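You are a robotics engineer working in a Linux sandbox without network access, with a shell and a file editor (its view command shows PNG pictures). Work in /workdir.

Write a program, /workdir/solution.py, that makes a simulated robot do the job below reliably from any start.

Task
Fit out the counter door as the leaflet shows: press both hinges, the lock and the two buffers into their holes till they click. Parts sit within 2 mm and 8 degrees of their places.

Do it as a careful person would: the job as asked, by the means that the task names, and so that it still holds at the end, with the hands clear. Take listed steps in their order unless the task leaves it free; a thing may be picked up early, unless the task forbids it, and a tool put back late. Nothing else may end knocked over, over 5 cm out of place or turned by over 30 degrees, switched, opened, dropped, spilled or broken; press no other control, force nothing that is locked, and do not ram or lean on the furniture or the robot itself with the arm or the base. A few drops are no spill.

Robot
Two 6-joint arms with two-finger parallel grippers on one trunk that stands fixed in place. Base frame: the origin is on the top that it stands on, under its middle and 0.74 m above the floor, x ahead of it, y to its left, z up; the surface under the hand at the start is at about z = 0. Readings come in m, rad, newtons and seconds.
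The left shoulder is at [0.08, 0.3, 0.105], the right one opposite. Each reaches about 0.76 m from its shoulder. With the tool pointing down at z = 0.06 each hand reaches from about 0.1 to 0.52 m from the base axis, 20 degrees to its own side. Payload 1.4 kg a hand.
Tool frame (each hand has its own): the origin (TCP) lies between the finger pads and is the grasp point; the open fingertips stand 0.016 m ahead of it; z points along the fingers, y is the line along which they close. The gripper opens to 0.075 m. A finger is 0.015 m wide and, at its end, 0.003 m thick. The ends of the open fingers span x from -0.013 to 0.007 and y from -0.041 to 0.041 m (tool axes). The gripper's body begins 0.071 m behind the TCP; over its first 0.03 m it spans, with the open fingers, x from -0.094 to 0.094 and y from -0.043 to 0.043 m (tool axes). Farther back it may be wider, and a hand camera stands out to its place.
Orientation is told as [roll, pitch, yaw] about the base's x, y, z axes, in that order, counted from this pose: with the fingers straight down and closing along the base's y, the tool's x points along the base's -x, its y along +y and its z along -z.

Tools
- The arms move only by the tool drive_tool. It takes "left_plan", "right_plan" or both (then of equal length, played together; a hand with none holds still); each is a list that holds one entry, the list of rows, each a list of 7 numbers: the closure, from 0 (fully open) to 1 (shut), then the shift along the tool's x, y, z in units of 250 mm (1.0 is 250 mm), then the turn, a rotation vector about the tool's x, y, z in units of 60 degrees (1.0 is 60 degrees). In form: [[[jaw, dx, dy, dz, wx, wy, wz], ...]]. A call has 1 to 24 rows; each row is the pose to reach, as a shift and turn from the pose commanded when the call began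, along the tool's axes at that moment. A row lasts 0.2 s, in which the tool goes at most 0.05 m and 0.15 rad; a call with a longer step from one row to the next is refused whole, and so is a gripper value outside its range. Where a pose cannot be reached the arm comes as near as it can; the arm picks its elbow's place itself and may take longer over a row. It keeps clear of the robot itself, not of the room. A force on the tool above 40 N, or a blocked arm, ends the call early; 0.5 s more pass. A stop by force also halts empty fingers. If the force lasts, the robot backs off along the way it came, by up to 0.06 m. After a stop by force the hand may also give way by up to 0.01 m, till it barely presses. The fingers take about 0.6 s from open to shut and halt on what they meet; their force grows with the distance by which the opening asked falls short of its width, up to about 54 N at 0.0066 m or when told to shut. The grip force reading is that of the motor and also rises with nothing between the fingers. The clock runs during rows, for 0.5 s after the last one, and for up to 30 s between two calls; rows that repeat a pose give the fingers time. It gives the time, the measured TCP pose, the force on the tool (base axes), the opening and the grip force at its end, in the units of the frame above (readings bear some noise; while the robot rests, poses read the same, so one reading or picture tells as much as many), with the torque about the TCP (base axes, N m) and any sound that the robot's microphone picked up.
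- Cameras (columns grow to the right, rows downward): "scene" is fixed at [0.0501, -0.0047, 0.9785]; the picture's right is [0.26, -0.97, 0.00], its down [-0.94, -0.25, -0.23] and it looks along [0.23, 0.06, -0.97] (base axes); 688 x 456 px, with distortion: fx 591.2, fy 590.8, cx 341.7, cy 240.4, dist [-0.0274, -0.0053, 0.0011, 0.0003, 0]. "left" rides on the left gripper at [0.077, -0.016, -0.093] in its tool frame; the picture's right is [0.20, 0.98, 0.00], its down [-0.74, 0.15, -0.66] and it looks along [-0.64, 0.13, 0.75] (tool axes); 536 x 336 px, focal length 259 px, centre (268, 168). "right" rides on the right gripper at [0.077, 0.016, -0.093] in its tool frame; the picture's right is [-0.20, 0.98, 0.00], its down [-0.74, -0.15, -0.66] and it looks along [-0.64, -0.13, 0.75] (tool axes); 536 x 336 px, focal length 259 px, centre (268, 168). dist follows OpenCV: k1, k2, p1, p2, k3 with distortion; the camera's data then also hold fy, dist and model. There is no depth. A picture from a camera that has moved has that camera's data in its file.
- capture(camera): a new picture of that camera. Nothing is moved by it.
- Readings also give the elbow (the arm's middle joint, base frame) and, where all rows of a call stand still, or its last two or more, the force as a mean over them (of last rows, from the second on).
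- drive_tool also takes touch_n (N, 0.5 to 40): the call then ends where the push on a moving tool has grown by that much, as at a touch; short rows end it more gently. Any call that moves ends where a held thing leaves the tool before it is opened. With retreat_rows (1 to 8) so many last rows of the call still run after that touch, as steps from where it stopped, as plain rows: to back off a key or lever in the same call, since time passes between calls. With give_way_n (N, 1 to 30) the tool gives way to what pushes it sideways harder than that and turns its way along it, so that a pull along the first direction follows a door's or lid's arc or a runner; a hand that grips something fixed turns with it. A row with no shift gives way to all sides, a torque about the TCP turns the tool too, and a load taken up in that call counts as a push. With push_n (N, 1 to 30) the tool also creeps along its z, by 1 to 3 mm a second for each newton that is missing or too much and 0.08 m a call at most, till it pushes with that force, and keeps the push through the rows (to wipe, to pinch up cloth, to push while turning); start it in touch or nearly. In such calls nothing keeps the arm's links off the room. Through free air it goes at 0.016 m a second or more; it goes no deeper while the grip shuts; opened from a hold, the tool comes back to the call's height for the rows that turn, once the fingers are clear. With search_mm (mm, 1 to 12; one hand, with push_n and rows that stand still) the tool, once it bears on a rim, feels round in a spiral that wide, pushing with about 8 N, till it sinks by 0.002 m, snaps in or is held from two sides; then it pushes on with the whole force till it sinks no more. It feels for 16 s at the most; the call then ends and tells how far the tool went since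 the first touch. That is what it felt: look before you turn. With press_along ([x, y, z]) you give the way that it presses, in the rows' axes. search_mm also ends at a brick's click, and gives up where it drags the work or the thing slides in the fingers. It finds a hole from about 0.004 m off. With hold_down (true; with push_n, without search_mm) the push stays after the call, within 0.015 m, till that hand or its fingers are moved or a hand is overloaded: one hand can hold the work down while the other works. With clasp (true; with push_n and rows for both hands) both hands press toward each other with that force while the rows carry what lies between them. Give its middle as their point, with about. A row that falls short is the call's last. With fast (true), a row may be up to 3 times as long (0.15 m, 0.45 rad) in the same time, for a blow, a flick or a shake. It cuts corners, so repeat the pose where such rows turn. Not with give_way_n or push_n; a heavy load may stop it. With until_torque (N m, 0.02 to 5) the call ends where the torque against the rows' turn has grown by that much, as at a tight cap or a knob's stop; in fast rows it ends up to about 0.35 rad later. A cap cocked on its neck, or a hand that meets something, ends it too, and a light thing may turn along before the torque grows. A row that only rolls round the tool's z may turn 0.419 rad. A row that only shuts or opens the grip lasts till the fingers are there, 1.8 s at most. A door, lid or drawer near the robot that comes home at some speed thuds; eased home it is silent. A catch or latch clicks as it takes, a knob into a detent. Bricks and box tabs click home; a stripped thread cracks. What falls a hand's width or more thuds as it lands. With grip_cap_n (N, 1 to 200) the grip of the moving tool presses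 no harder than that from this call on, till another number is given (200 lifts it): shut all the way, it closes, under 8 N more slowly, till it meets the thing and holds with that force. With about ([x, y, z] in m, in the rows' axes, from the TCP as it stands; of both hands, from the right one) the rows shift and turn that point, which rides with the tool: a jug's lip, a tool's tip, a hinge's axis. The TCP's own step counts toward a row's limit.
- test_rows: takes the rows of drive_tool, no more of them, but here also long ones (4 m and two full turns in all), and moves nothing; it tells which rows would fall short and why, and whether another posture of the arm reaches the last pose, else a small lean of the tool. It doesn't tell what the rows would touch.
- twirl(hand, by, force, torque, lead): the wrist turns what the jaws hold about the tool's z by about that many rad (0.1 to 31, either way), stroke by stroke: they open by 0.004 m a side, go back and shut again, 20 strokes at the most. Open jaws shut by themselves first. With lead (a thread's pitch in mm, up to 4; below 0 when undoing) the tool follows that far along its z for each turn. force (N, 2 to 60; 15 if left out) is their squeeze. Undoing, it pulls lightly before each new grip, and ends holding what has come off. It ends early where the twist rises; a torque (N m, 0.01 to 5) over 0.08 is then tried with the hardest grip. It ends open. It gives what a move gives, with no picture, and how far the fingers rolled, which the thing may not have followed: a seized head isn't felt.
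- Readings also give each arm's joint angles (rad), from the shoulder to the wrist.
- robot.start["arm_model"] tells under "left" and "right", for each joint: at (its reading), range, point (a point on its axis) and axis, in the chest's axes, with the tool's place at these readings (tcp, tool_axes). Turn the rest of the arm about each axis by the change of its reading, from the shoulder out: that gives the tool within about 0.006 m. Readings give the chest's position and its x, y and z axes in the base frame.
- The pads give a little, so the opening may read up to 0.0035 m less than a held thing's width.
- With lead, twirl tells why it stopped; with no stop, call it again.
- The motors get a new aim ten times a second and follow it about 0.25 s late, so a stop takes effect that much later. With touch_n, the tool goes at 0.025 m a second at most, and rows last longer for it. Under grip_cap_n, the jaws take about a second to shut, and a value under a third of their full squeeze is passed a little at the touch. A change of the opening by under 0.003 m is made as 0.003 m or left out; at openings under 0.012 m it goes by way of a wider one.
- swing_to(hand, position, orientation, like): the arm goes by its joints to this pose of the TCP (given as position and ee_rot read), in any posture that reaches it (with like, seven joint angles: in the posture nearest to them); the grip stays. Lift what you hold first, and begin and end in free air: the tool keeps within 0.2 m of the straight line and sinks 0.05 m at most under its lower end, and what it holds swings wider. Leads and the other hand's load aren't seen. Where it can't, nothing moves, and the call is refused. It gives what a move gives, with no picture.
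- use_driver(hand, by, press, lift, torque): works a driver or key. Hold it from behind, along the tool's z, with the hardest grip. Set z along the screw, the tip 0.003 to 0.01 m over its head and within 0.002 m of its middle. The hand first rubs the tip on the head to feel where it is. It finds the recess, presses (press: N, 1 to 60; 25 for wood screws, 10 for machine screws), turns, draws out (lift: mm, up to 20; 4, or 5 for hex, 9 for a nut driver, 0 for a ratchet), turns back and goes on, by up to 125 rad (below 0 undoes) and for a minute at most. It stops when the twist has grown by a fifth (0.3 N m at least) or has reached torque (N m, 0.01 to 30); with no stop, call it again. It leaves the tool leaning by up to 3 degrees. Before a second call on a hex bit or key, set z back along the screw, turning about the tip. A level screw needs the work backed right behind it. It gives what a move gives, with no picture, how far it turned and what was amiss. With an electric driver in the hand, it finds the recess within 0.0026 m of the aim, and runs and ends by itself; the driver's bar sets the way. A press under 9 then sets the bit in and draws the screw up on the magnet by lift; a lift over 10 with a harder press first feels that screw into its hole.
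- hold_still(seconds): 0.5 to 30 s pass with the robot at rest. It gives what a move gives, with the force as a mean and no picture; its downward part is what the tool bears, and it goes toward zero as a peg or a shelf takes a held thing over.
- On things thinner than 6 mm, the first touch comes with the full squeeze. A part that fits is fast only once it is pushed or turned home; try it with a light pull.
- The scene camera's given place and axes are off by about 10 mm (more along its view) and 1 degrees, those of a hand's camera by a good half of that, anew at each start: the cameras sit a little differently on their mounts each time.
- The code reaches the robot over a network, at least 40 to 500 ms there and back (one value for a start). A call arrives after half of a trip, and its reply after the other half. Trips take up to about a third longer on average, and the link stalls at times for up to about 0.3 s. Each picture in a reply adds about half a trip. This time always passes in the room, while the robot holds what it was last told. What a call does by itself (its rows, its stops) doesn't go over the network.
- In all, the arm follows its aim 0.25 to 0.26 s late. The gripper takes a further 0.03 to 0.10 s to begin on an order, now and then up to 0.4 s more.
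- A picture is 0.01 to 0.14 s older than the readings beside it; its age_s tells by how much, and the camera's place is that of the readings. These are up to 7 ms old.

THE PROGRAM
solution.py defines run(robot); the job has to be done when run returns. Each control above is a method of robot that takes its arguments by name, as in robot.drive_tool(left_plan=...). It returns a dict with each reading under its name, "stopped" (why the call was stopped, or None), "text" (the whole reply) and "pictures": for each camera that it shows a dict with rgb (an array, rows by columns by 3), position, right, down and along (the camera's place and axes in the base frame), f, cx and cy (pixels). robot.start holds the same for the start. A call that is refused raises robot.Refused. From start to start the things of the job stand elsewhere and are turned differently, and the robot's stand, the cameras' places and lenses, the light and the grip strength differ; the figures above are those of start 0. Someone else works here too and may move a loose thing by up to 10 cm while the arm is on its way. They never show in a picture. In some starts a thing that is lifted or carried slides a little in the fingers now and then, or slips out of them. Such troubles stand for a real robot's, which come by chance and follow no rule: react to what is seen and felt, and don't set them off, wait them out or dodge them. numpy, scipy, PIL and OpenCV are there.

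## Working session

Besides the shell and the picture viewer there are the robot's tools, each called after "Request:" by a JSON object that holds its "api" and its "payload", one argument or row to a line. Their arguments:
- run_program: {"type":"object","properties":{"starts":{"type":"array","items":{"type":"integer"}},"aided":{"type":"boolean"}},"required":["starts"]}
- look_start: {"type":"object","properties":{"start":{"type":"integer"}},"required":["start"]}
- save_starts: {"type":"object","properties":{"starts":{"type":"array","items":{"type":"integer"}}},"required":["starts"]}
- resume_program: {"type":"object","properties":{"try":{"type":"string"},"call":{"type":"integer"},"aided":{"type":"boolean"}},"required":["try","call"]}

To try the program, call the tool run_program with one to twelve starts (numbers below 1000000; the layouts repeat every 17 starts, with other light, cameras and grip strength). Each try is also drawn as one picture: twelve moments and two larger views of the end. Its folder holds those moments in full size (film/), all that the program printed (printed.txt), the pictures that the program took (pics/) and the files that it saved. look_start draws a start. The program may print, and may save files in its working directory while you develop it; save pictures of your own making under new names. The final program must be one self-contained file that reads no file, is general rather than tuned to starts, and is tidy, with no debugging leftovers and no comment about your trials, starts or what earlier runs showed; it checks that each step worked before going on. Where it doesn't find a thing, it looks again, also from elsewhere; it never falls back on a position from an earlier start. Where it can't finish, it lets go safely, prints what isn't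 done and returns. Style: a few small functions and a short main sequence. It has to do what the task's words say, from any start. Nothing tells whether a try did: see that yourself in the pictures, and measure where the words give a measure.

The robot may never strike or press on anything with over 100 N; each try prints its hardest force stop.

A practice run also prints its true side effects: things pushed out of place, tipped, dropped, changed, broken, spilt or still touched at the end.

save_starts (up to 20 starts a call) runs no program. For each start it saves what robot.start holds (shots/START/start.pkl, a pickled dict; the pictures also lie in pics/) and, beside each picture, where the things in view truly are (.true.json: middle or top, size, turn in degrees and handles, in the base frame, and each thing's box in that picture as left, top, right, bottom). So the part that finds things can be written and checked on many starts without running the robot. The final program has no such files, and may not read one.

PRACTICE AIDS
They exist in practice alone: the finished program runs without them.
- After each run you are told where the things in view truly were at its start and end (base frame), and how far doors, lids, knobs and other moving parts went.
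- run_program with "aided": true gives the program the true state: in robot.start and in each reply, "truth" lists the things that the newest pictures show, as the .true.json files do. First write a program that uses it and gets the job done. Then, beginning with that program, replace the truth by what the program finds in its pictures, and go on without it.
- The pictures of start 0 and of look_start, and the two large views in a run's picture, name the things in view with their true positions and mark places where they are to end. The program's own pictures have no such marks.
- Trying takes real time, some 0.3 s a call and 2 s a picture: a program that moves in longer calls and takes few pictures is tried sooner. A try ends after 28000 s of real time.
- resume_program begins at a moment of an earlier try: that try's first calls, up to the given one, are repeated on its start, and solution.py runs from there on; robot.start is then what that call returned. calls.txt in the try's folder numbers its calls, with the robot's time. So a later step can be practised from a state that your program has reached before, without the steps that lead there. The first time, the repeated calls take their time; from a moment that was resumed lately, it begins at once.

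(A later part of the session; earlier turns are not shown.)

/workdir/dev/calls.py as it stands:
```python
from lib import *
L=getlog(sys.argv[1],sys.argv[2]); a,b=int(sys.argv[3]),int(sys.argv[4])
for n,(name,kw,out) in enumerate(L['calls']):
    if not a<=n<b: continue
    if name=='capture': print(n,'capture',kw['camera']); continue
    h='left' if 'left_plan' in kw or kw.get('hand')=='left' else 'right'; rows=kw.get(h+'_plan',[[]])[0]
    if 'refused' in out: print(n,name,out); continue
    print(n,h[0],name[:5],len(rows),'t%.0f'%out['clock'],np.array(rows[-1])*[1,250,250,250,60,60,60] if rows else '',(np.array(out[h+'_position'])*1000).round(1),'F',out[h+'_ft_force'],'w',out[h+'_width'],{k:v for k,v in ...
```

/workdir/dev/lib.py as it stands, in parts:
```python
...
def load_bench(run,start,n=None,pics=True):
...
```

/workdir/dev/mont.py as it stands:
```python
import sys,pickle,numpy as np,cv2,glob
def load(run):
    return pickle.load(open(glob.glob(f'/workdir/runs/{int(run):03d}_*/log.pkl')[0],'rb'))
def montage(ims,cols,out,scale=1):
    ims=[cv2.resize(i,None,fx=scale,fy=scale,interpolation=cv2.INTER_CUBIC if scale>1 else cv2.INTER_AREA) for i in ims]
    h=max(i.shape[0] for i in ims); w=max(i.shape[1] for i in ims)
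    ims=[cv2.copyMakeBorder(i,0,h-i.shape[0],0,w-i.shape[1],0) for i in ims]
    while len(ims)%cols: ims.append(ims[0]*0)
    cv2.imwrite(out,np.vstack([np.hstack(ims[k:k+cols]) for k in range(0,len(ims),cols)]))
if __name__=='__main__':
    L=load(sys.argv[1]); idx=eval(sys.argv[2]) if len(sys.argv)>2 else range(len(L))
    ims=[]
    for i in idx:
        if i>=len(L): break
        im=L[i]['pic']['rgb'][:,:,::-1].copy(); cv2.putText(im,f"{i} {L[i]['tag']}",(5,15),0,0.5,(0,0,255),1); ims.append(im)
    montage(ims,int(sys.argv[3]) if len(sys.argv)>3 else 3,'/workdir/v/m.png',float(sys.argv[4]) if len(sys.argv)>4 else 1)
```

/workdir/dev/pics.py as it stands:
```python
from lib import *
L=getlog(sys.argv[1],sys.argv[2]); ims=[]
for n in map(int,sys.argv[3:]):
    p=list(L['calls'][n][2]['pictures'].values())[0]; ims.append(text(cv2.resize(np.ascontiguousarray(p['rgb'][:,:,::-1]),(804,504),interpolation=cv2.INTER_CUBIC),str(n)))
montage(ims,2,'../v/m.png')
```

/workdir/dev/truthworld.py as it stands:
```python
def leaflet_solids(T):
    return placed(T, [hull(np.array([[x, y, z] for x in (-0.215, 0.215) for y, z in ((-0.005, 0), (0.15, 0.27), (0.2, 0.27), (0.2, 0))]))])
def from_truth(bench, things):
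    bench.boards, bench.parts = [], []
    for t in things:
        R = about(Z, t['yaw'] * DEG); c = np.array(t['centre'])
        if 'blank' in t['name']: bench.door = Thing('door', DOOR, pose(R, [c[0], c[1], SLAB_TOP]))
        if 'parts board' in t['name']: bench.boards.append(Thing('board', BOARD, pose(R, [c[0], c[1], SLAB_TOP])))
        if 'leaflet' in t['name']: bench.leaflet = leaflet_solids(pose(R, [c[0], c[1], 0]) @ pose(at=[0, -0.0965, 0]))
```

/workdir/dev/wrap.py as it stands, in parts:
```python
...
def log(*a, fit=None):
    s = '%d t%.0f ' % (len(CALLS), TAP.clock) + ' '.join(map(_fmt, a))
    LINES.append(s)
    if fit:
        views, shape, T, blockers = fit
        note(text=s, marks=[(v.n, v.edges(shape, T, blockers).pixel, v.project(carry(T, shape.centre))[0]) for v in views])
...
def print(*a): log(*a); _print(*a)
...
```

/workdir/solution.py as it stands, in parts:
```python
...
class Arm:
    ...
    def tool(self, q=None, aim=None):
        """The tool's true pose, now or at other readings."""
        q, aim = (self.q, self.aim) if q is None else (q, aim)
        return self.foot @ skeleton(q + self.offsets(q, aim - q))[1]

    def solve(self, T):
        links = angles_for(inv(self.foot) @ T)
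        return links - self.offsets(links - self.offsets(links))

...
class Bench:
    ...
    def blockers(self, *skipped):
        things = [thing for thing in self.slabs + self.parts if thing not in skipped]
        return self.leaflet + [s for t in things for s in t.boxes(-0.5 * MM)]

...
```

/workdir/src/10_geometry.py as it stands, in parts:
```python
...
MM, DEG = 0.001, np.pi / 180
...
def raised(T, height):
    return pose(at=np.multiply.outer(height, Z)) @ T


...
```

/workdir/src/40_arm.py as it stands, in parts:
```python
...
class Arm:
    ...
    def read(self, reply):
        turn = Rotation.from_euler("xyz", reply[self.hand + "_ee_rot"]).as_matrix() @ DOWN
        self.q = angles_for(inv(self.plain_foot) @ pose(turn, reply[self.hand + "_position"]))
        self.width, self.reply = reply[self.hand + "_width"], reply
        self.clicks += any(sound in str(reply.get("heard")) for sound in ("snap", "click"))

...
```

View /workdir/v/a.png

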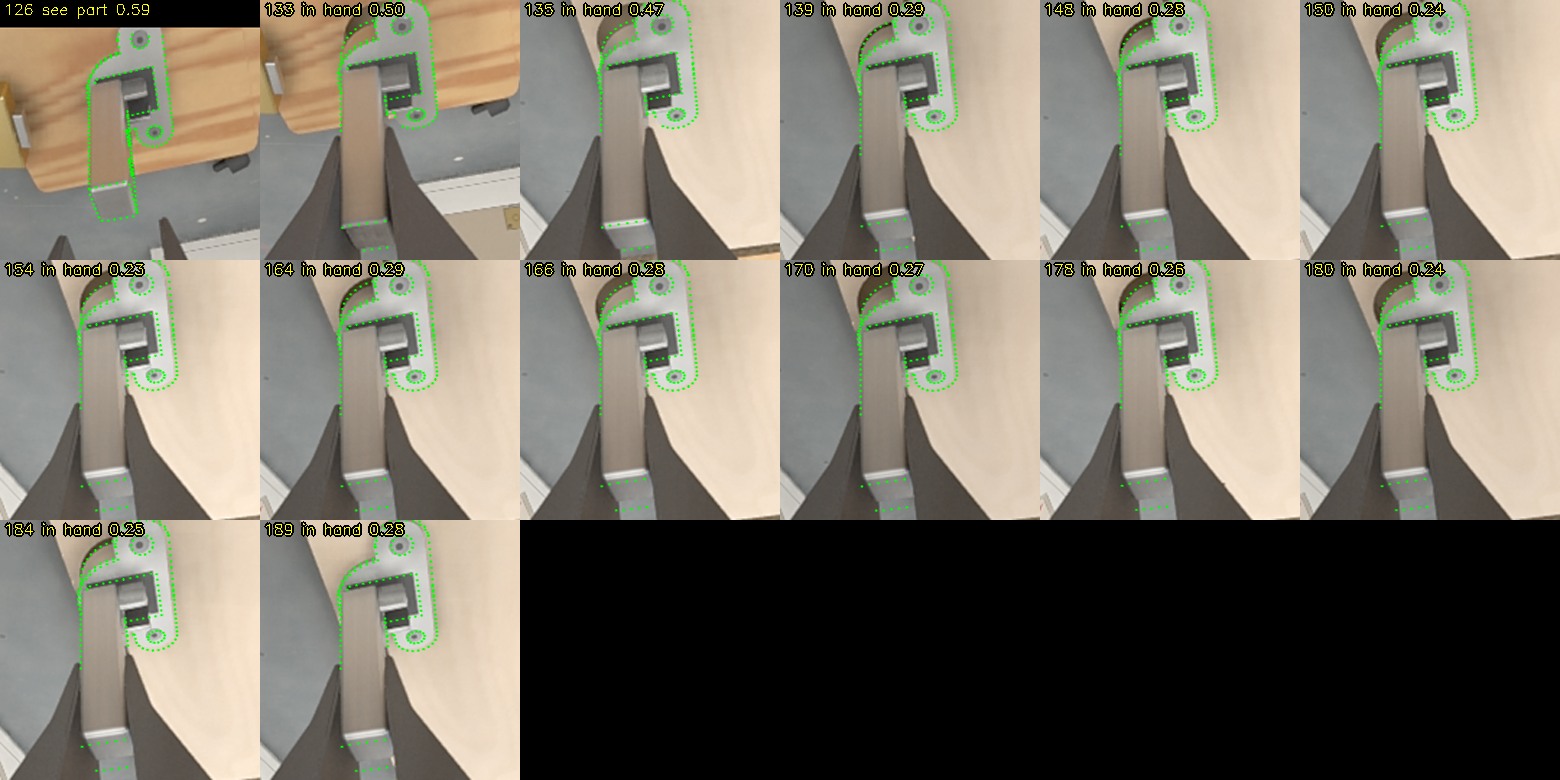

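```bash
cd /workdir; grep -v "peak" runs/018_start6/log.txt | cut -c1-130 | grep -v "in hand" | sed 's/np.float..//g' | grep -v -e " door " -e " plan " -e " fit " | head -120
```

```text
82 t223   inspect hinge [0.364 0.214 0.046] tilt 0 0.59 [  0.7   0.6   0.6 154.3 207.5 175.3]
90 t256   inspect hinge [ 0.39  -0.298  0.046] tilt 0 0.77 [  0.6   0.8   0.8 172.1 183.9 214.1]
97 t281   inspect lock [ 0.301 -0.281  0.016] tilt 0 0.65 [  0.6   0.6   0.6 128.  131.9 117.5]
106 t315   inspect buffer [0.293 0.307 0.009] tilt 90 0.75 [ 0.7  0.7  0.6 54.2 57.3 65.3]
113 t338   inspect buffer [ 0.43  -0.373  0.008] tilt 89 0.79 [ 0.7  0.7  0.7 52.9 51.5 57.6]
113 t338 pick hinge right cost 2.9 tilts -15 -15 0.032
116 t347   see part 0.64 [-0.178  0.494  0.007]
118 t356   there [ 0.     0.106 -0.005 -0.697  0.596  0.251] [1.4, 0.8, -1.0]
130 t386   light [ 0.3  0.2 -0.1 -0.4  1.6  9.7] F[1.6, 0.7, 7.0] 
131 t391     ! stopped in row 4 (right hand): it sank and bears again, or is held from two sides; the commanded pose is now the me
132 t391   search [ 0.8  0.7 -0.  -0.3  0.3  0.9] F[0.0, 0.2, 3.4] the right tool went since the first touch: [-0.0015, -0.0004, -
134 t396     !  snap
135 t396   firm [ 2.9  2.  -0.2 -2.4  1.8 -1.5] F[-1.6, -0.8, 29.2] heard: snap
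145 t421   home? True ((0.7085579684027515), (581.8085))
145 t421 pick hinge left cost 3.2 tilts -15 -15 0.032
150 t434   see part 0.56 [-0.7 -1.9 -0.8]
154 t454   there [ 0.2  1.1  0.6  7.9 -1.2  4.7] [1.6, -0.4, -0.4]
154 t454 Trying again: the fingers did not get round the hinge
163 t474   inspect hinge [0.363 0.214 0.047] tilt 0 0.68 [  0.6   0.7   0.7 188.7 201.2 178.8]
163 t474 pick hinge left cost 3.4 tilts -15 -15 0.032
166 t493   see part 0.51 [-0.1 -1.3  0. ]
170 t512   there [-0.1  1.5  0.4 10.  -1.1  4.2] [0.4, 0.6, 0.4]
170 t512 Trying again: the fingers did not get round the hinge
178 t529   inspect hinge [0.364 0.213 0.044] tilt 0 0.66 [  0.7   0.6   0.6 180.4 139.4 164.3]
178 t529 pick hinge left cost 3.7 tilts -15 -15 0.032
181 t544   see part 0.66 [-1.2  0.2  0. ]
182 t546     ! stopped in row 1 (left hand): the force on the tool changed by as much as was asked; the commanded pose now lies on
183 t546 Trying again: the fingers met something by the hinge
192 t566   inspect hinge [0.363 0.214 0.046] tilt 0 0.67 [  0.7   0.6   0.7 214.  158.7 177.1]
192 t566 pick hinge left cost 3.6 tilts -15 -15 0.032
196 t585   see part 0.56 [0.187 0.199 0.004]
199 t599   there [ 0.1   -0.119 -0.224 -0.429 -0.087  0.212] [-0.3, 0.2, 0.4]
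214 t645   light [ 0.2  0.1  0.3 -0.4  0.6  1.1] F[2.3, -1.9, 5.7] 
216 t649     !  snap
217 t650   firm [ 3.  -2.2  0.5  0.8  2.8 -1.4] F[-1.1, 2.4, 27.7] heard: snap
225 t669   home? True ((0.5531239750188649), (571.82196))
225 t669 pick lock right cost 3.9 tilts 0 0 0.053
230 t684   see part 0.68 [ 0.274 -0.234 -0.019]
234 t702   there [ 0.1  0.5  0.2  4.7 -0.6 -0.7] [-0.2, -0.6, 0.2]
234 t702 Trying again: the fingers did not get round the lock
243 t721   inspect lock [ 0.301 -0.282  0.016] tilt 0 0.67 [  0.6   0.7   0.6 121.  116.8 117.7]
243 t721 pick lock right cost 4.8 tilts 0 0 0.053
247 t742   see part 0.66 [0.726 0.355 0.647]
251 t761   there [ 0.1  0.3  0.1  4.2 -1.5 -0.5] [0.7, 1.0, -0.1]
251 t761 Trying again: the fingers did not get round the lock
260 t780   inspect lock [ 0.301 -0.281  0.015] tilt 0 0.67 [  0.6   0.7   0.7 124.6 114.  120.7]
260 t780 pick lock right cost 5.6 tilts 0 0 0.053
264 t797   see part 0.71 [-0.124  0.346  0.005]
268 t815   there [-0.1  0.3  0.1  5.1 -0.4 -0.5] [0.5, -0.1, 0.1]
268 t815 Trying again: the fingers did not get round the lock
276 t832   inspect lock [ 0.301 -0.282  0.015] tilt 0 0.72 [  0.7   0.7   0.6 128.1 115.7 120.1]
276 t832 pick lock right cost 5.3 tilts -15 -15 0.053
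280 t850   see part 0.65 [-0.352  0.796  0.842]
284 t869   there [ 0.1  0.5 -0.1  4.3 -0.6 -1.5] [0.2, -1.2, -0.1]
284 t869 Trying again: the fingers did not get round the lock
293 t886   inspect lock [ 0.3   -0.281  0.016] tilt 0 0.63 [  0.6   0.5   0.6 123.8 120.  119.3]
293 t886 pick lock right cost 4.3 tilts -0 0 0.053
297 t904   see part 0.70 [ 0.794 -0.108  0.004]
301 t922   there [ 0.1  0.3  0.   4.1 -1.  -1.5] [0.4, 0.3, 0.0]
301 t922 Trying again: the fingers did not get round the lock
310 t940   inspect lock [ 0.3   -0.281  0.016] tilt 0 0.61 [  0.7   0.5   0.6 139.5 148.9 155.7]
310 t940 pick lock right cost 5.3 tilts -0 0 0.053
314 t960   see part 0.67 [1.1 0.1 0. ]
318 t978   there [-0.2  0.4 -0.   4.3 -0.4  0.2] [0.7, 0.1, 0.3]
318 t978 Trying again: the fingers did not get round the lock
326 t995   inspect lock [ 0.301 -0.282  0.016] tilt 0 0.58 [  0.7   0.5   0.5 129.8 116.5 115.9]
326 t995 pick lock right cost 4.4 tilts 0 0 0.053
330 t1019   see part 0.70 [0.162 0.781 0.647]
334 t1037   there [ 0.1  0.4 -0.   4.3 -0.8 -0.5] [0.9, 0.4, -0.1]
334 t1037 Trying again: the fingers did not get round the lock
342 t1054   inspect lock [ 0.3   -0.282  0.016] tilt 0 0.62 [  0.7   0.6   0.7 135.4 140.1 131.7]
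342 t1054 pick lock right cost 5.8 tilts 15 15 0.053
345 t1068   see part 0.75 [ 0.22   0.299 -0.033]
349 t1086   there [ 0.1 -0.6  0.  -4.2  0.7 -1. ] [1.5, -0.5, -0.3]
349 t1086 Trying again: the fingers did not get round the lock
357 t1104   inspect lock [ 0.3   -0.281  0.016] tilt 0 0.59 [  0.5   0.6   0.6 151.6 151.3 139.4]
357 t1104 pick lock right cost 6.3 tilts 15 15 0.053
360 t1118   see part 0.63 [ 0.764 -0.289  0.054]
364 t1136   there [-0.   0.4  0.2  4.  -1.  -0. ] [0.5, 0.2, -0.7]
364 t1136 Trying again: the fingers did not get round the lock
372 t1155   inspect lock [ 0.3   -0.281  0.015] tilt 0 0.69 [  0.5   0.7   0.7 130.5 129.3 111.1]
372 t1155 Looking afresh: a lock would not go home
456 t1399   inspect lock [ 0.302 -0.28   0.017] tilt 0 0.58 [  0.6   0.6   0.5 160.5 151.2 127.3]
463 t1429   inspect buffer [ 0.432 -0.373  0.01 ] tilt 88 0.8 [ 0.8  0.7  0.8 58.8 52.5 58.1]
471 t1459   inspect buffer [0.291 0.306 0.009] tilt 90 0.77 [ 0.7  0.7  0.7 52.9 62.8 51.3]
471 t1459 pick lock right cost 3.8 tilts -0 0 0.053
476 t1476   see part 0.63 [-0.606  0.364 -0.008]
477 t1478   there [ 0.364 -0.196  0.059  0.367 -0.821 -0.722] [-0.6, -0.4, 1.1]
492 t1524   light [ 0.6  0.3 -0.1 -0.3  1.7  8.4] F[0.2, -0.1, 0.3] 
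494 t1528     !  snap
495 t1529   firm [ 1.2  1.2 -0.1 -0.6  1.8 -0.2] F[3.1, -1.5, 29.1] heard: snap
497 t1533   home? False (0.0, 0)
504 t1546   inspect lock [ 0.212 -0.04   0.019] tilt 0 0.54 [  0.5   0.6   0.6 152.4 140.6 130. ]
504 t1546 pick buffer right cost 17.2 tilts -2 -90 0.030
508 t1580   see part 0.74 [0.027 0.007 0.654]
510 t1588   there [0.069 0.041 0.135 0.144 0.028 0.575] [-0.3, 0.7, -0.8]
514 t1593   lay [ 0.2   -0.239  0.009] tilt 90
526 t1620   inspect buffer [ 0.2   -0.243  0.009] tilt 90 0.86 [ 0.8  0.8  0.8 52.6 54.4 56.9]
526 t1620 pick buffer right cost 8.0 tilts 38 -52 0.030
530 t1634   see part 0.79 [ 0.547 -0.353 -0.119]
533 t1647   there [ 0.068 -0.184  0.097 -0.571  0.101  0.675] [0.6, 0.5, -0.5]
547 t1684   light [-0.3 -0.8  0.3  1.9 -0.6  8.5] F[-3.2, -0.8, 6.7] 
549 t1702   search [-6.5 -5.2 -0.8  2.6 -2.5 10.5] F[-0.7, -2.8, 9.9] the right tool went since the first touch: [0.0001, -0.0008,
558 t1724   light [-0.2 -0.9 -0.2  3.  -1.3  9. ] F[-2.3, -1.0, 4.7] 
560 t1742   search [-6.1 -4.5 -0.9  3.9 -1.1 10.7] F[-6.4, -2.4, 13.1] the right tool went since the first touch: [-0.0016, -0.000
569 t1764   light [-0.4 -1.3 -0.   3.6 -3.2  9.7] F[-4.3, -1.3, 6.5] 
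571 t1782   search [-6.4 -3.6 -0.8  4.4 -3.9  9.3] F[-4.8, -2.7, 12.9] the right tool went since the first touch: [-0.0005, 0.0006
579 t1799   light [-0.3 -1.1  0.5  4.4  2.7  9.7] F[-2.9, -1.3, 7.0] 
581 t1817   search [-3.4 -3.   0.4  4.9  2.2 10.5] F[-2.8, 0.4, 6.1] the right tool went since the first touch: [-0.0006, 0.0002, 
665 t2046   inspect buffer [0.293 0.307 0.007] tilt 90 0.81 [ 0.7  0.7  0.8 55.2 60.5 54.6]
674 t2078   inspect buffer [ 0.2   -0.172  0.027] tilt 41 0.42 [ 0.5  0.3  0.4 75.9 56.  60.8]
681 t2099   inspect buffer [ 0.309 -0.281  0.029] tilt 129 0.3 [ 0.   0.2  0.6 52.3 54.4 65.9]
697 t2138   inspect buffer [ 0.302 -0.278  0.028] tilt 41 0.31 [ 0.1  0.6  0.1 55.  67.  57.2]
704 t2154   inspect buffer [ 0.205 -0.171  0.027] tilt 40 0.49 [ 0.6  0.4  0.4 58.3 64.8 67.2]
704 t2154 pick buffer right cost 5.2 tilts -10 30 0.030
707 t2164   see part 0.45 [-0.8  1.1  0. ]
710 t2178   there [-0.084  0.036 -0.047 -0.619 -0.075 -0.079] [0.8, 0.9, 0.2]
723 t2212   light [ 0.   0.8 -0.1 -3.  -0.1  8.8] F[-0.3, -1.1, 8.5] 
725 t2230   search [-0.8  3.5 -0.8 -3.4 -0.1  8.9] F[0.5, -1.1, 7.8] the right tool went since the first touch: [0.0, -0.0002, 0.0
736 t2262   light [ 0.1  0.7 -0.2 -2.4 -0.   8.7] F[-0.4, -0.2, 8.7] 
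```

```bash
cd /workdir/dev; python calls.py 18 6 226 234 | cut -c1-200; python calls.py 18 6 146 154 | cut -c1-200; python calls.py 18 6 179 182 | cut -c1-200; python - <<'E'
import pickle,numpy as np
np.set_printoptions(precision=2,suppress=True,linewidth=200)
L=pickle.load(open('/workdir/runs/018_start6/log.pkl','rb'))
for n in list(range(227,234))+list(range(147,154)):
    c=L['calls'][n]
    if c[0]!='capture':
        h='left' if n<200 else 'right'; print(n,np.degrees(c[2][h+'_joint angles']), [l[:200] for l in c[2]['text'].split('\n') if not l.startswith(('left','right','chest','clock'))])
E
```

```text
226 l drive 24 t676 [   0.67  388.68   79.9  -272.81  -33.67   -1.52 -114.46] [276.8 368.  431.3] F [-0.1, -0.1, -1.7] w 0.025  
227 l drive 7 t678 [  0.67  -1.43   8.14 -24.04  -2.35  -1.28  -3.42] [251.7 369.  437.6] F [1.0, -1.2, -2.1] w 0.025  
228 r drive 24 t684 [   0.29  360.66   85.1   143.13  -69.95   48.16 -100.1 ] [ 302.5 -293.5   59.3] F [1.0, -0.3, 1.4] w 0.0538  
229 capture right
230 r drive 9 t686 [ 0.29 -6.51  1.78 22.4  -0.35 -2.08  1.65] [ 302.1 -292.6   38.5] F [0.2, -0.4, 0.7] w 0.0538 {'touch_n': 8} 
231 r drive 23 t692 [ 0.29  4.62 -3.32 -7.08  0.92  0.89 -0.35] [ 301.2 -292.7   38. ] F [0.3, 0.9, 0.7] w 0.0538  
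232 r drive 23 t697 [ 0.29 -3.01  0.97  0.66 -0.06 -0.37  0.04] [ 300.6 -290.    37. ] F [1.6, -0.1, 0.6] w 0.0538  
233 r drive 23 t702 [ 0.29 -0.97  0.62  0.29 -0.1  -0.17 -0.04] [ 299.  -289.    36.9] F [-0.2, -0.6, 0.2] w 0.0538  
146 r drive 24 t428 [   0.67  285.74  167.89 -248.75   39.51   -4.41  155.61] [ 267.  -370.3  425.7] F [0.0, -0.1, -2.1] w 0.025  
147 r drive 7 t430 [  0.67  -7.71  -7.21 -17.41   2.67  -2.33   6.24] [ 252.3 -369.8  437.8] F [0.8, 1.7, -3.2] w 0.025  
148 l drive 16 t434 [   0.57  314.15 -191.57  143.56   16.63   56.08   18.63] [364.4 210.8 109.1] F [1.0, 1.3, 1.1] w 0.0323  
149 capture left
150 l drive 13 t438 [ 0.57 17.07 -3.07 47.3   1.75  0.47 -0.49] [362.2 209.4  59.7] F [1.1, 0.6, 1.7] w 0.0323 {'touch_n': 8} 
151 l drive 23 t444 [ 0.57 -4.09 -0.06 -8.11 -0.59 -1.12  0.99] [359.2 208.7  57.4] F [0.1, -0.5, -1.2] w 0.0323  
152 l drive 23 t449 [ 0.57 -2.74  1.28 -1.36 -0.11 -0.3  -0.34] [361.7 210.   59.9] F [-0.1, -0.2, -0.2] w 0.0323  
153 l drive 23 t454 [ 0.57  0.76  1.12  0.47 -0.18  0.26 -0.05] [361.9 210.6  58.8] F [1.6, -0.4, -0.4] w 0.0323  
179 l drive 13 t544 [  0.57  -4.24  15.39  47.58   5.57 -34.12  29.45] [361.9 208.7 105.2] F [-2.9, 1.1, -1.4] w 0.0323  
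180 capture left
181 l drive 11 t546 [ 0.57  6.88  2.29 44.14 -0.42 -0.07 -2.47] [362.3 208.7 104.2] F [-2.0, 0.9, 2.4] w 0.0323 {'touch_n': 8} ['stopped in row 1 (left hand): the force on the tool changed by as much 
227 [-20.63 -31.91   0.    70.59  69.5   89.09   0.  ] []
228 [ 12.89  -2.81   0.   122.78  61.19  91.5  -81.47] []
230 [ 13.01  -1.09   0.   126.11  56.38  91.21 -81.42] []
231 [ 13.18  -0.92   0.   126.22  56.61  91.5  -81.59] []
232 [ 13.52  -0.97   0.   126.39  56.32  90.99 -81.19] []
233 [ 13.69  -1.2    0.   126.51  56.38  90.93 -81.02] []
147 [-20.4  -31.91   0.    71.28  67.78  90.58   0.17] []
148 [ 16.79   4.41   0.   103.02  56.61  94.19  12.78] []
150 [ 16.67   5.79   0.   112.87  45.32  93.51  12.89] []
151 [ 17.19   6.02   0.   113.1   45.61  93.79  12.78] []
152 [ 16.9    5.9    0.   112.7   45.72  93.91  13.12] []
153 [ 16.67   6.07   0.   112.7   45.61  93.91  12.89] []
```

```bash
cd /workdir/dev; python - <<'E'
from lib import *
for st in (6,2,7,4):
  for n in (0,600):
    b=load_bench(18,st,None if n==0 else n,pics=False)
    for a in b.arms: print(st,n,a.hand,'zeros',a.zeros/DEG,'backlash',a.backlash/DEG,'flex %.3f'%(a.flex/DEG),a.errors[13:])
L=pickle.load(open('/workdir/runs/018_start6/log.pkl','rb'))
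b=load_bench(18,6,230,pics=False); a=b.arms[1]
for n in (228,230,231,232,233):
    a.read(L['calls'][n][2]); print(n,a.q/DEG)
E
```

```text
6 0 left zeros [ 1.49  0.15 -0.53  2.44  1.34 -0.06] backlash [0.18 0.2  0.1  0.08 0.1  0.12] flex 0.042 [ 0.42 -1.13  0.24  0.08  0.5  -1.24 -0.82  0.11 -0.16  0.59 -0.12 -0.47]
6 0 right zeros [ 1.06 -0.02 -0.01 -1.59 -0.77  2.74] backlash [0.15 0.06 0.1  0.07 0.12 0.06] flex 0.031 [-0.09 -0.69  0.17 -0.08 -0.5  -0.4  -0.72 -0.18  0.21 -0.09 -1.17  0.86]
6 600 left zeros [ 1.55  0.04 -0.11  2.06  1.33 -0.  ] backlash [0.18 0.2  0.1  0.06 0.07 0.03] flex 0.063 [ 0.27 -1.09  0.25  0.08  0.44 -0.83 -0.76  0.12 -0.17  0.65  0.03 -0.44]
6 600 right zeros [ 1.15 -0.33 -0.79 -0.78 -0.71  2.72] backlash [0.2  0.43 0.1  0.11 0.1  0.07] flex 0.008 [-0.17 -0.54  0.18 -0.08 -0.44 -0.88 -0.56 -0.15  0.21 -0.02 -1.01  1.06]
2 0 left zeros [-0.35 -1.07  1.16  0.32 -3.27  3.23] backlash [ 0.25  0.32  0.1   0.12  0.09 -0.05] flex 0.066 [ 0.52 -0.34 -0.06  0.02 -0.59  0.38 -0.19 -0.45 -0.07  0.05  1.32  2.93]
2 0 right zeros [ 0.84 -0.02 -0.41  0.19  0.46  3.67] backlash [0.2  0.06 0.1  0.08 0.05 0.07] flex 0.044 [-0.29 -0.65  0.13 -0.02  0.59 -0.67  0.   -0.49 -0.32  0.87  0.    0.16]
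2 600 left zeros [-0.28 -0.11  0.29  0.98 -3.23  3.46] backlash [ 0.17  0.2   0.1   0.05  0.06 -0.08] flex 0.066 [-0.14 -0.98 -0.04  0.01 -0.61 -0.6  -0.77 -0.5  -0.04 -0.07  0.97  2.94]
2 600 right zeros [ 0.77  0.36 -0.47  0.34  0.49  3.83] backlash [0.24 0.2  0.1  0.11 0.19 0.04] flex 0.022 [-0.03 -0.84  0.12 -0.01  0.61 -0.78 -0.02 -0.56 -0.42  1.   -0.1   0.14]
7 0 left zeros [ 0.85 -0.3  -0.14 -0.47  0.01 -1.52] backlash [0.2  0.22 0.1  0.07 0.12 0.08] flex 0.064 [ 0.18 -0.98  0.14  0.07 -0.   -0.63  0.12  0.64 -0.08  0.99  1.06  0.69]
7 0 right zeros [ 1.38 -0.91  0.44 -4.    1.19  2.32] backlash [0.18 0.1  0.1  0.09 0.02 0.13] flex 0.085 [ 0.06  0.07  0.22 -0.07  0.    0.3  -0.36 -0.58  0.07 -0.55  2.    1.17]
7 600 left zeros [ 0.85 -0.3  -0.14 -0.47  0.01 -1.52] backlash [0.2  0.22 0.1  0.07 0.12 0.08] flex 0.064 [ 0.18 -0.98  0.14  0.07 -0.   -0.63  0.12  0.64 -0.08  0.99  1.06  0.69]
7 600 right zeros [ 1.38 -0.91  0.44 -4.    1.19  2.32] backlash [0.18 0.1  0.1  0.09 0.02 0.13] flex 0.085 [ 0.06  0.07  0.22 -0.07  0.    0.3  -0.36 -0.58  0.07 -0.55  2.    1.17]
4 0 left zeros [-0.86 -1.02 -0.13 -0.29 -3.86  1.62] backlash [0.26 0.29 0.1  0.15 0.16 0.09] flex 0.082 [ 0.31 -0.67 -0.14 -0.03 -0.6  -0.57 -0.33  0.11  0.04  0.65 -0.43  0.02]
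4 0 right zeros [-0.13 -0.52  0.29 -0.9  -1.08  0.63] backlash [0.18 0.28 0.1  0.08 0.08 0.04] flex 0.035 [-0.26 -0.57 -0.02  0.03  0.6  -0.39  0.26  0.06 -0.11  0.54 -0.42 -0.27]
4 600 left zeros [-0.86 -1.02 -0.13 -0.29 -3.86  1.62] backlash [0.26 0.29 0.1  0.15 0.16 0.09] flex 0.082 [ 0.31 -0.67 -0.14 -0.03 -0.6  -0.57 -0.33  0.11  0.04  0.65 -0.43  0.02]
4 600 right zeros [-0.13 -0.52  0.29 -0.9  -1.08  0.63] backlash [0.18 0.28 0.1  0.08 0.08 0.04] flex 0.035 [-0.26 -0.57 -0.02  0.03  0.6  -0.39  0.26  0.06 -0.11  0.54 -0.42 -0.27]
228 [ 12.94  -2.7  122.78  61.2    1.55 -81.5 ]
230 [ 12.96  -1.08 126.15  56.33   1.24 -81.43]
231 [ 13.16  -0.9  126.17  56.56   1.47 -81.74]
232 [ 13.46  -0.99 126.4   56.25   0.97 -81.33]
233 [ 13.76  -1.15 126.57  56.35   0.94 -80.92]
```

```bash
cd /workdir/dev; ls ../runs/018_start6 | grep -v bench; cat > replay.py <<'E'
# usage: replay.py RUN START [last call]  - replays a run with its own solution, dumping states to /tmp/rp_RUN_START.pkl
import sys,pickle,os,glob,cv2,numpy as np
run,st=int(sys.argv[1]),sys.argv[2]; last=int(sys.argv[3]) if len(sys.argv)>3 else 10**9
D=f'/workdir/runs/{run:03d}_start{st}'; L=pickle.load(open(D+'/log.pkl','rb'))
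src=[f for f in (D+'/solution.py',f'/workdir/dev/sol{run:03d}.py') if os.path.exists(f)][0]
G={}; exec(compile(open(src).read(),src,'exec'),G); os.makedirs('/tmp/rp',exist_ok=True); os.chdir('/tmp/rp')
class R:
    class Refused(Exception): pass
    start=L['start']; n=0; clock=0
    def __getattr__(s,name):
        def call(**kw):
            if s.n>=min(len(L['calls']),last): raise EOFError
            c=L['calls'][s.n]; s.n+=1; G['CALLS'].append(c); assert c[0]==name,(s.n,c[0],name)
            if 'refused' in c[2]: raise s.Refused(c[2]['refused'])
            return dict(c[2],pictures={k:dict(p,rgb=cv2.imdecode(p['rgb'],1)) for k,p in c[2]['pictures'].items()})
        return call
r=R(); G['TAP']=r; OUT=[]; G['save_bench']=lambda *a:None
def vd(v): return dict(v.__dict__,arm=v.arm.hand,rgb=None)
_s=G['Arm'].settle
def settle(a,T,*k,**kw):
    n=r.n; q0,aim0=a.q,a.aim
    _s(a,T,*k,**kw); OUT.append(dict(what='settle',n0=n,n=r.n,hand=a.hand,T=T,goal=a.solve(T),q0=q0,aim0=aim0,q=a.q,aim=a.aim,tool=a.tool(),at_goal=a.tool(a.solve(T),a.solve(T)),errors=a.errors))
G['Arm'].settle=settle
_h=G['see_in_hand']
def sih(b,a,v):
    p=a.load; e=dict(what='hand',n=v.n,name=p.name,view=vd(v),tool=a.tool(),grasp=p.grasp.copy(),blockers=b.blockers(p),width=a.width,door=b.door.pose,parts=[(x.name,x.pose) for x in b.parts]); OUT.append(e)
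    _h(b,a,v); e['in_hand']=p.in_hand
G['see_in_hand']=sih
_p=G['see_part']
def sp(b,p,v):
    e=dict(what='part',n=v.n,name=p.name,view=vd(v),pose=p.pose,blockers=b.blockers(p),door=b.door.pose,boards=[x.pose for x in b.boards]); OUT.append(e); _p(b,p,v); e['fit']=p.pose
G['see_part']=sp
_o=G['see_hole']
def sh(b,v,spot):
    e=dict(what='hole',n=v.n,view=vd(v),spot=spot,door=b.door.pose,parts=[(x.name,x.pose) for x in b.parts]); OUT.append(e); e['fit']=_o(b,v,spot); return e['fit']
G['see_hole']=sh
G['withdraw_']=G['withdraw']
try: G['_run'](r)
except EOFError: pass
except AssertionError as e: print('diverged',e)
pickle.dump(OUT,open(f'/tmp/rp_{run}_{st}.pkl','wb')); print(st,'replayed',r.n,len(OUT))
E
cp ../solution.py sol018.py; export OMP_NUM_THREADS=1 OPENBLAS_NUM_THREADS=1; (time python replay.py 18 6 > /tmp/o6 2>&1; python replay.py 18 7 > /tmp/o7 2>&1 ) & (python replay.py 18 2 > /tmp/o2 2>&1;  python replay.py 18 4 > /tmp/o4 2>&1) ; wait; tail -n 2 /tmp/o[2467]
```

```text
calls.txt
film
film.png
log.pkl
log.txt
pics
printed.txt
solution.py
Still running in the background as job /tmp/bash_jobs.1000/0fe8114d3c84 (pid 6187).
real	6m4.807s
user	5m55.576s
sys	0m5.390s
```

```bash
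cd /workdir/dev; tail -n 2 /tmp/o6; python - <<'E'
from lib import *
O=pickle.load(open('/tmp/rp_18_6.pkl','rb'))
for e in [e for e in O if e['what']=='settle'][:16]:
    print(e['n0'],e['n'],e['hand'][0],'goal-q0',(e['goal']-e['q0'])/DEG,'goal-q',(e['goal']-e['q'])/DEG,'aim-q',(e['aim']-e['q'])/DEG,'solve err %.1f'%(norm((e['at_goal']-e['T'])[:3,3])/MM),'miss %.1f'%(norm((e['tool']-e['T'])[:3,3])/MM))
E
```

```text
Looking afresh: the door is not where it was
6 replayed 1001 193
117 118 r goal-q0 [-0.06  0.56 -0.27  0.43 -0.1  -0.1 ] goal-q [-0.07 -0.24  0.28 -0.14 -0.03 -0.09] aim-q [-0.07 -0.44  0.18 -0.26 -0.03 -0.09] solve err 0.0 miss 1.0
124 125 r goal-q0 [-0.09  0.46  1.87 -2.68 -0.44 -0.36] goal-q [-0.01  0.06 -0.1   0.2  -0.12 -0.05] aim-q [-0.01 -0.14 -0.2   0.08 -0.12 -0.05] solve err 0.0 miss 0.5
126 128 r goal-q0 [-0.11  0.06  0.82 -0.74 -0.17  0.05] goal-q [ 0.06 -0.17  0.04 -0.08 -0.05 -0.04] aim-q [ 0.02 -0.41 -0.2  -0.16 -0.12 -0.15] solve err 0.0 miss 1.1
151 154 l goal-q0 [ 0.19  0.36 -1.71  0.79 -0.61 -0.12] goal-q [ 0.18  0.01 -1.49  0.43 -0.27 -0.15] aim-q [ 0.58 -0.04 -2.09  0.66 -0.45 -0.17] solve err 0.0 miss 9.3
167 170 l goal-q0 [ 0.17  0.46 -2.15  1.02 -0.07 -0.1 ] goal-q [ 0.32  0.07 -1.52 -0.04 -0.1   0.1 ] aim-q [ 0.64  0.07 -2.12  0.22 -0.31  0.13] solve err 0.0 miss 10.9
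197 199 l goal-q0 [ 0.36 -0.11  0.45  0.07  0.04 -0.1 ] goal-q [-0.06  0.03 -0.06  0.18 -0.07  0.12] aim-q [-0.02 -0.18 -0.15 -0.06 -0.08  0.12] solve err 0.0 miss 0.5
205 208 l goal-q0 [ 0.07 -0.01  2.21 -2.83 -0.19  0.06] goal-q [-0.   -0.19  0.04  0.09  0.01 -0.04] aim-q [-0.03 -0.63 -0.12  0.02  0.07 -0.08] solve err 0.0 miss 1.2
209 212 l goal-q0 [-0.01 -0.05  0.65 -0.6   0.09  0.07] goal-q [ 0.03 -0.34 -0.03 -0.06 -0.    0.18] aim-q [-0.02 -0.75 -0.23 -0.13  0.05  0.03] solve err 0.0 miss 2.6
231 234 r goal-q0 [ 1.38  0.02  0.4   0.   -0.73  0.97] goal-q [ 0.58  0.09 -0.02 -0.01 -0.43  0.46] aim-q [ 1.18 -0.2   0.1  -0.19 -1.    1.06] solve err 0.0 miss 4.8
248 251 r goal-q0 [ 1.35  0.12  0.31  0.1  -0.69  1.04] goal-q [ 0.67 -0.07  0.12  0.02 -0.21  0.71] aim-q [ 1.27 -0.3   0.1  -0.1  -0.81  1.31] solve err 0.0 miss 4.5
265 268 r goal-q0 [ 1.03  0.01  0.39 -0.12 -0.76  0.68] goal-q [ 0.84 -0.01  0.08 -0.22 -0.17  0.79] aim-q [ 1.44 -0.17  0.12 -0.26 -0.72  1.39] solve err 0.0 miss 5.1
281 284 r goal-q0 [ 1.21 -0.01  0.58 -0.3  -0.74  1.07] goal-q [ 0.56 -0.06  0.13 -0.14 -0.4   0.75] aim-q [ 1.16 -0.48  0.42 -0.43 -1.    1.35] solve err 0.0 miss 4.6
298 301 r goal-q0 [ 1.26  0.12  0.22 -0.   -0.78  0.78] goal-q [ 0.6   0.1   0.22 -0.24 -0.22  0.65] aim-q [ 1.2  -0.08  0.23 -0.4  -0.82  1.25] solve err 0.0 miss 4.4
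315 318 r goal-q0 [ 1.18  0.42  0.07  0.24 -0.6   0.89] goal-q [ 0.58 -0.16  0.03 -0.09 -0.27  0.68] aim-q [ 1.18 -0.31  0.04 -0.21 -0.86  1.28] solve err 0.0 miss 4.3
331 334 r goal-q0 [ 1.22  0.4  -0.05  0.32 -0.54  0.98] goal-q [ 0.58  0.09 -0.06  0.02 -0.32  0.68] aim-q [ 1.18 -0.12 -0.04 -0.08 -0.92  1.28] solve err 0.0 miss 4.4
346 349 r goal-q0 [ 0.5   0.22  0.93 -0.14 -0.98  0.67] goal-q [ 0.39 -0.34  0.54 -0.2  -0.5   0.46] aim-q [ 0.99 -0.79  1.11 -0.47 -1.1   1.05] solve err 0.0 miss 4.4
```

```bash
cd /workdir/dev; tail -qn 1 /tmp/o[247]; python - <<'E'
from lib import *
O=pickle.load(open('/tmp/rp_18_6.pkl','rb')); b=load_bench(18,6,230,pics=False); C=b.L['calls']
for n0,h in ((231,1),(151,0)):
    e=[e for e in O if e['what']=='settle' and e['n0']==n0][0]; a=b.arms[h]
    print('goal',e['goal']/DEG,'aim0',e['aim0']/DEG,'q0',e['q0']/DEG); print('hover',a.solve(raised(e['T'],np.array([.023,.05])))/DEG)
    for n in range(n0-3,n0+3):
        if C[n][0]!='capture': a.read(C[n][2]); print(n,a.q/DEG,C[n][2][a.hand+'_ft_force'],C[n][2][a.hand+'_moment'])
    print(C[n0-1][2]['text'][-600:])
E
python pics.py 18 6 229 149 247 476 | tail -1
```

```text
2 replayed 792 127
4 replayed 1001 85
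7 replayed 373 60
goal [ 14.34  -1.05 126.56  56.33   0.51 -80.46] aim0 [ 14.84  -0.53 127.3   55.4   -0.54 -79.61] q0 [ 12.96  -1.08 126.15  56.33   1.24 -81.43]
hover [[ 14.32  -2.77 122.67  61.93   0.51 -80.48]
 [ 14.29  -4.12 117.62  68.32   0.51 -80.51]]
228 [ 12.94  -2.7  122.78  61.2    1.55 -81.5 ] [1.0, -0.3, 1.4] [0.04, 0.04, -0.02]
230 [ 12.96  -1.08 126.15  56.33   1.24 -81.43] [0.2, -0.4, 0.7] [-0.05, 0.03, 0.0]
231 [ 13.16  -0.9  126.17  56.56   1.47 -81.74] [0.3, 0.9, 0.7] [0.04, 0.01, 0.01]
232 [ 13.46  -0.99 126.4   56.25   0.97 -81.33] [1.6, -0.1, 0.6] [0.0, 0.01, 0.03]
233 [ 13.76  -1.15 126.57  56.35   0.94 -80.92] [-0.2, -0.6, 0.2] [-0.03, 0.01, 0.0]
_joint angles: [-0.34, -0.555, 0.0, 1.241, 1.21, 1.578, 0.01]
left_elbow: [-0.0521, 0.2601, 0.3291]
right_position: [0.3021, -0.2926, 0.0385]
right_ee_rot: [0.021, 0.025, 1.648]
right_ft_force: [0.2, -0.4, 0.7]
right_mean force: [0.08, -0.69, 1.27]
right_moment: [-0.05, 0.03, 0.0]
right_width: 0.0538
right_finger_force: 0.1
right_joint angles: [0.227, -0.019, 0.0, 2.201, 0.984, 1.592, -1.421]
right_elbow: [0.074, -0.2972, 0.3689]
right joints allow a turn about the tool's z of: [3.665, -0.524]
chest position: [-0.0, 0.0001, 0.105]
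chest axes: [[1.0, 0.0, 0.0], [0.0, 1.0, 0.0], [0.0, 0.0, 1.0]]
goal [-16.54   6.17 111.21  46.03  -4.09 -13.  ] aim0 [-16.04   6.91 112.05  44.97  -3.11 -13.57] q0 [-16.74   5.81 112.92  45.24  -3.47 -12.88]
hover [[-16.49   5.26 106.9   51.26  -4.07 -12.95]
 [-16.43   4.77 101.27  57.37  -4.06 -12.89]]
148 [-16.8    4.5  102.97  56.58  -4.28 -12.9 ] [1.0, 1.3, 1.1] [-0.01, 0.05, -0.02]
150 [-16.74   5.81 112.92  45.24  -3.47 -12.88] [1.1, 0.6, 1.7] [0.01, 0.03, -0.04]
151 [-17.23   6.08 113.09  45.6   -3.86 -12.85] [0.1, -0.5, -1.2] [0.0, -0.01, -0.02]
152 [-16.85   5.89 112.76  45.59  -3.89 -13.11] [-0.1, -0.2, -0.2] [0.0, -0.01, 0.0]
153 [-16.73   6.16 112.7   45.6   -3.81 -12.85] [1.6, -0.4, -0.4] [0.02, 0.0, -0.02]
joint angles: [0.291, 0.101, 0.0, 1.97, 0.791, 1.632, 0.225]
left_elbow: [0.1048, 0.2871, 0.3681]
right_position: [0.2519, -0.3698, 0.4384]
right_ee_rot: [0.002, -1.246, -0.346]
right_ft_force: [1.0, 0.4, -1.2]
right_mean force: [0.85, 1.09, -1.79]
right_moment: [-0.06, -0.05, -0.01]
right_width: 0.025
right_finger_force: 0.1
right_joint angles: [-0.358, -0.555, 0.0, 1.243, 1.206, 1.559, -0.003]
right_elbow: [-0.051, -0.2579, 0.33]
left joints allow a turn about the tool's z of: [2.443, -1.92]
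chest position: [-0.0, 0.0001, 0.105]
chest axes: [[1.0, 0.0, 0.0], [0.0, 1.0, 0.0], [0.0, 0.0, 1.0]]Traceback (most recent call last):
  File "/workdir/dev/pics.py", line 4, in <module>
    p=list(L['calls'][n][2]['pictures'].values())[0]; ims.append(text(cv2.resize(np.ascontiguousarray(p['rgb'][:,:,::-1]),(804,504),interpolation=cv2.INTER_CUBIC),str(n)))
      ~~~~~~~~~~~~~~~~~~~~~~~~~~~~~~~~~~~~~~~~~~~^^^
IndexError: list index out of range
```

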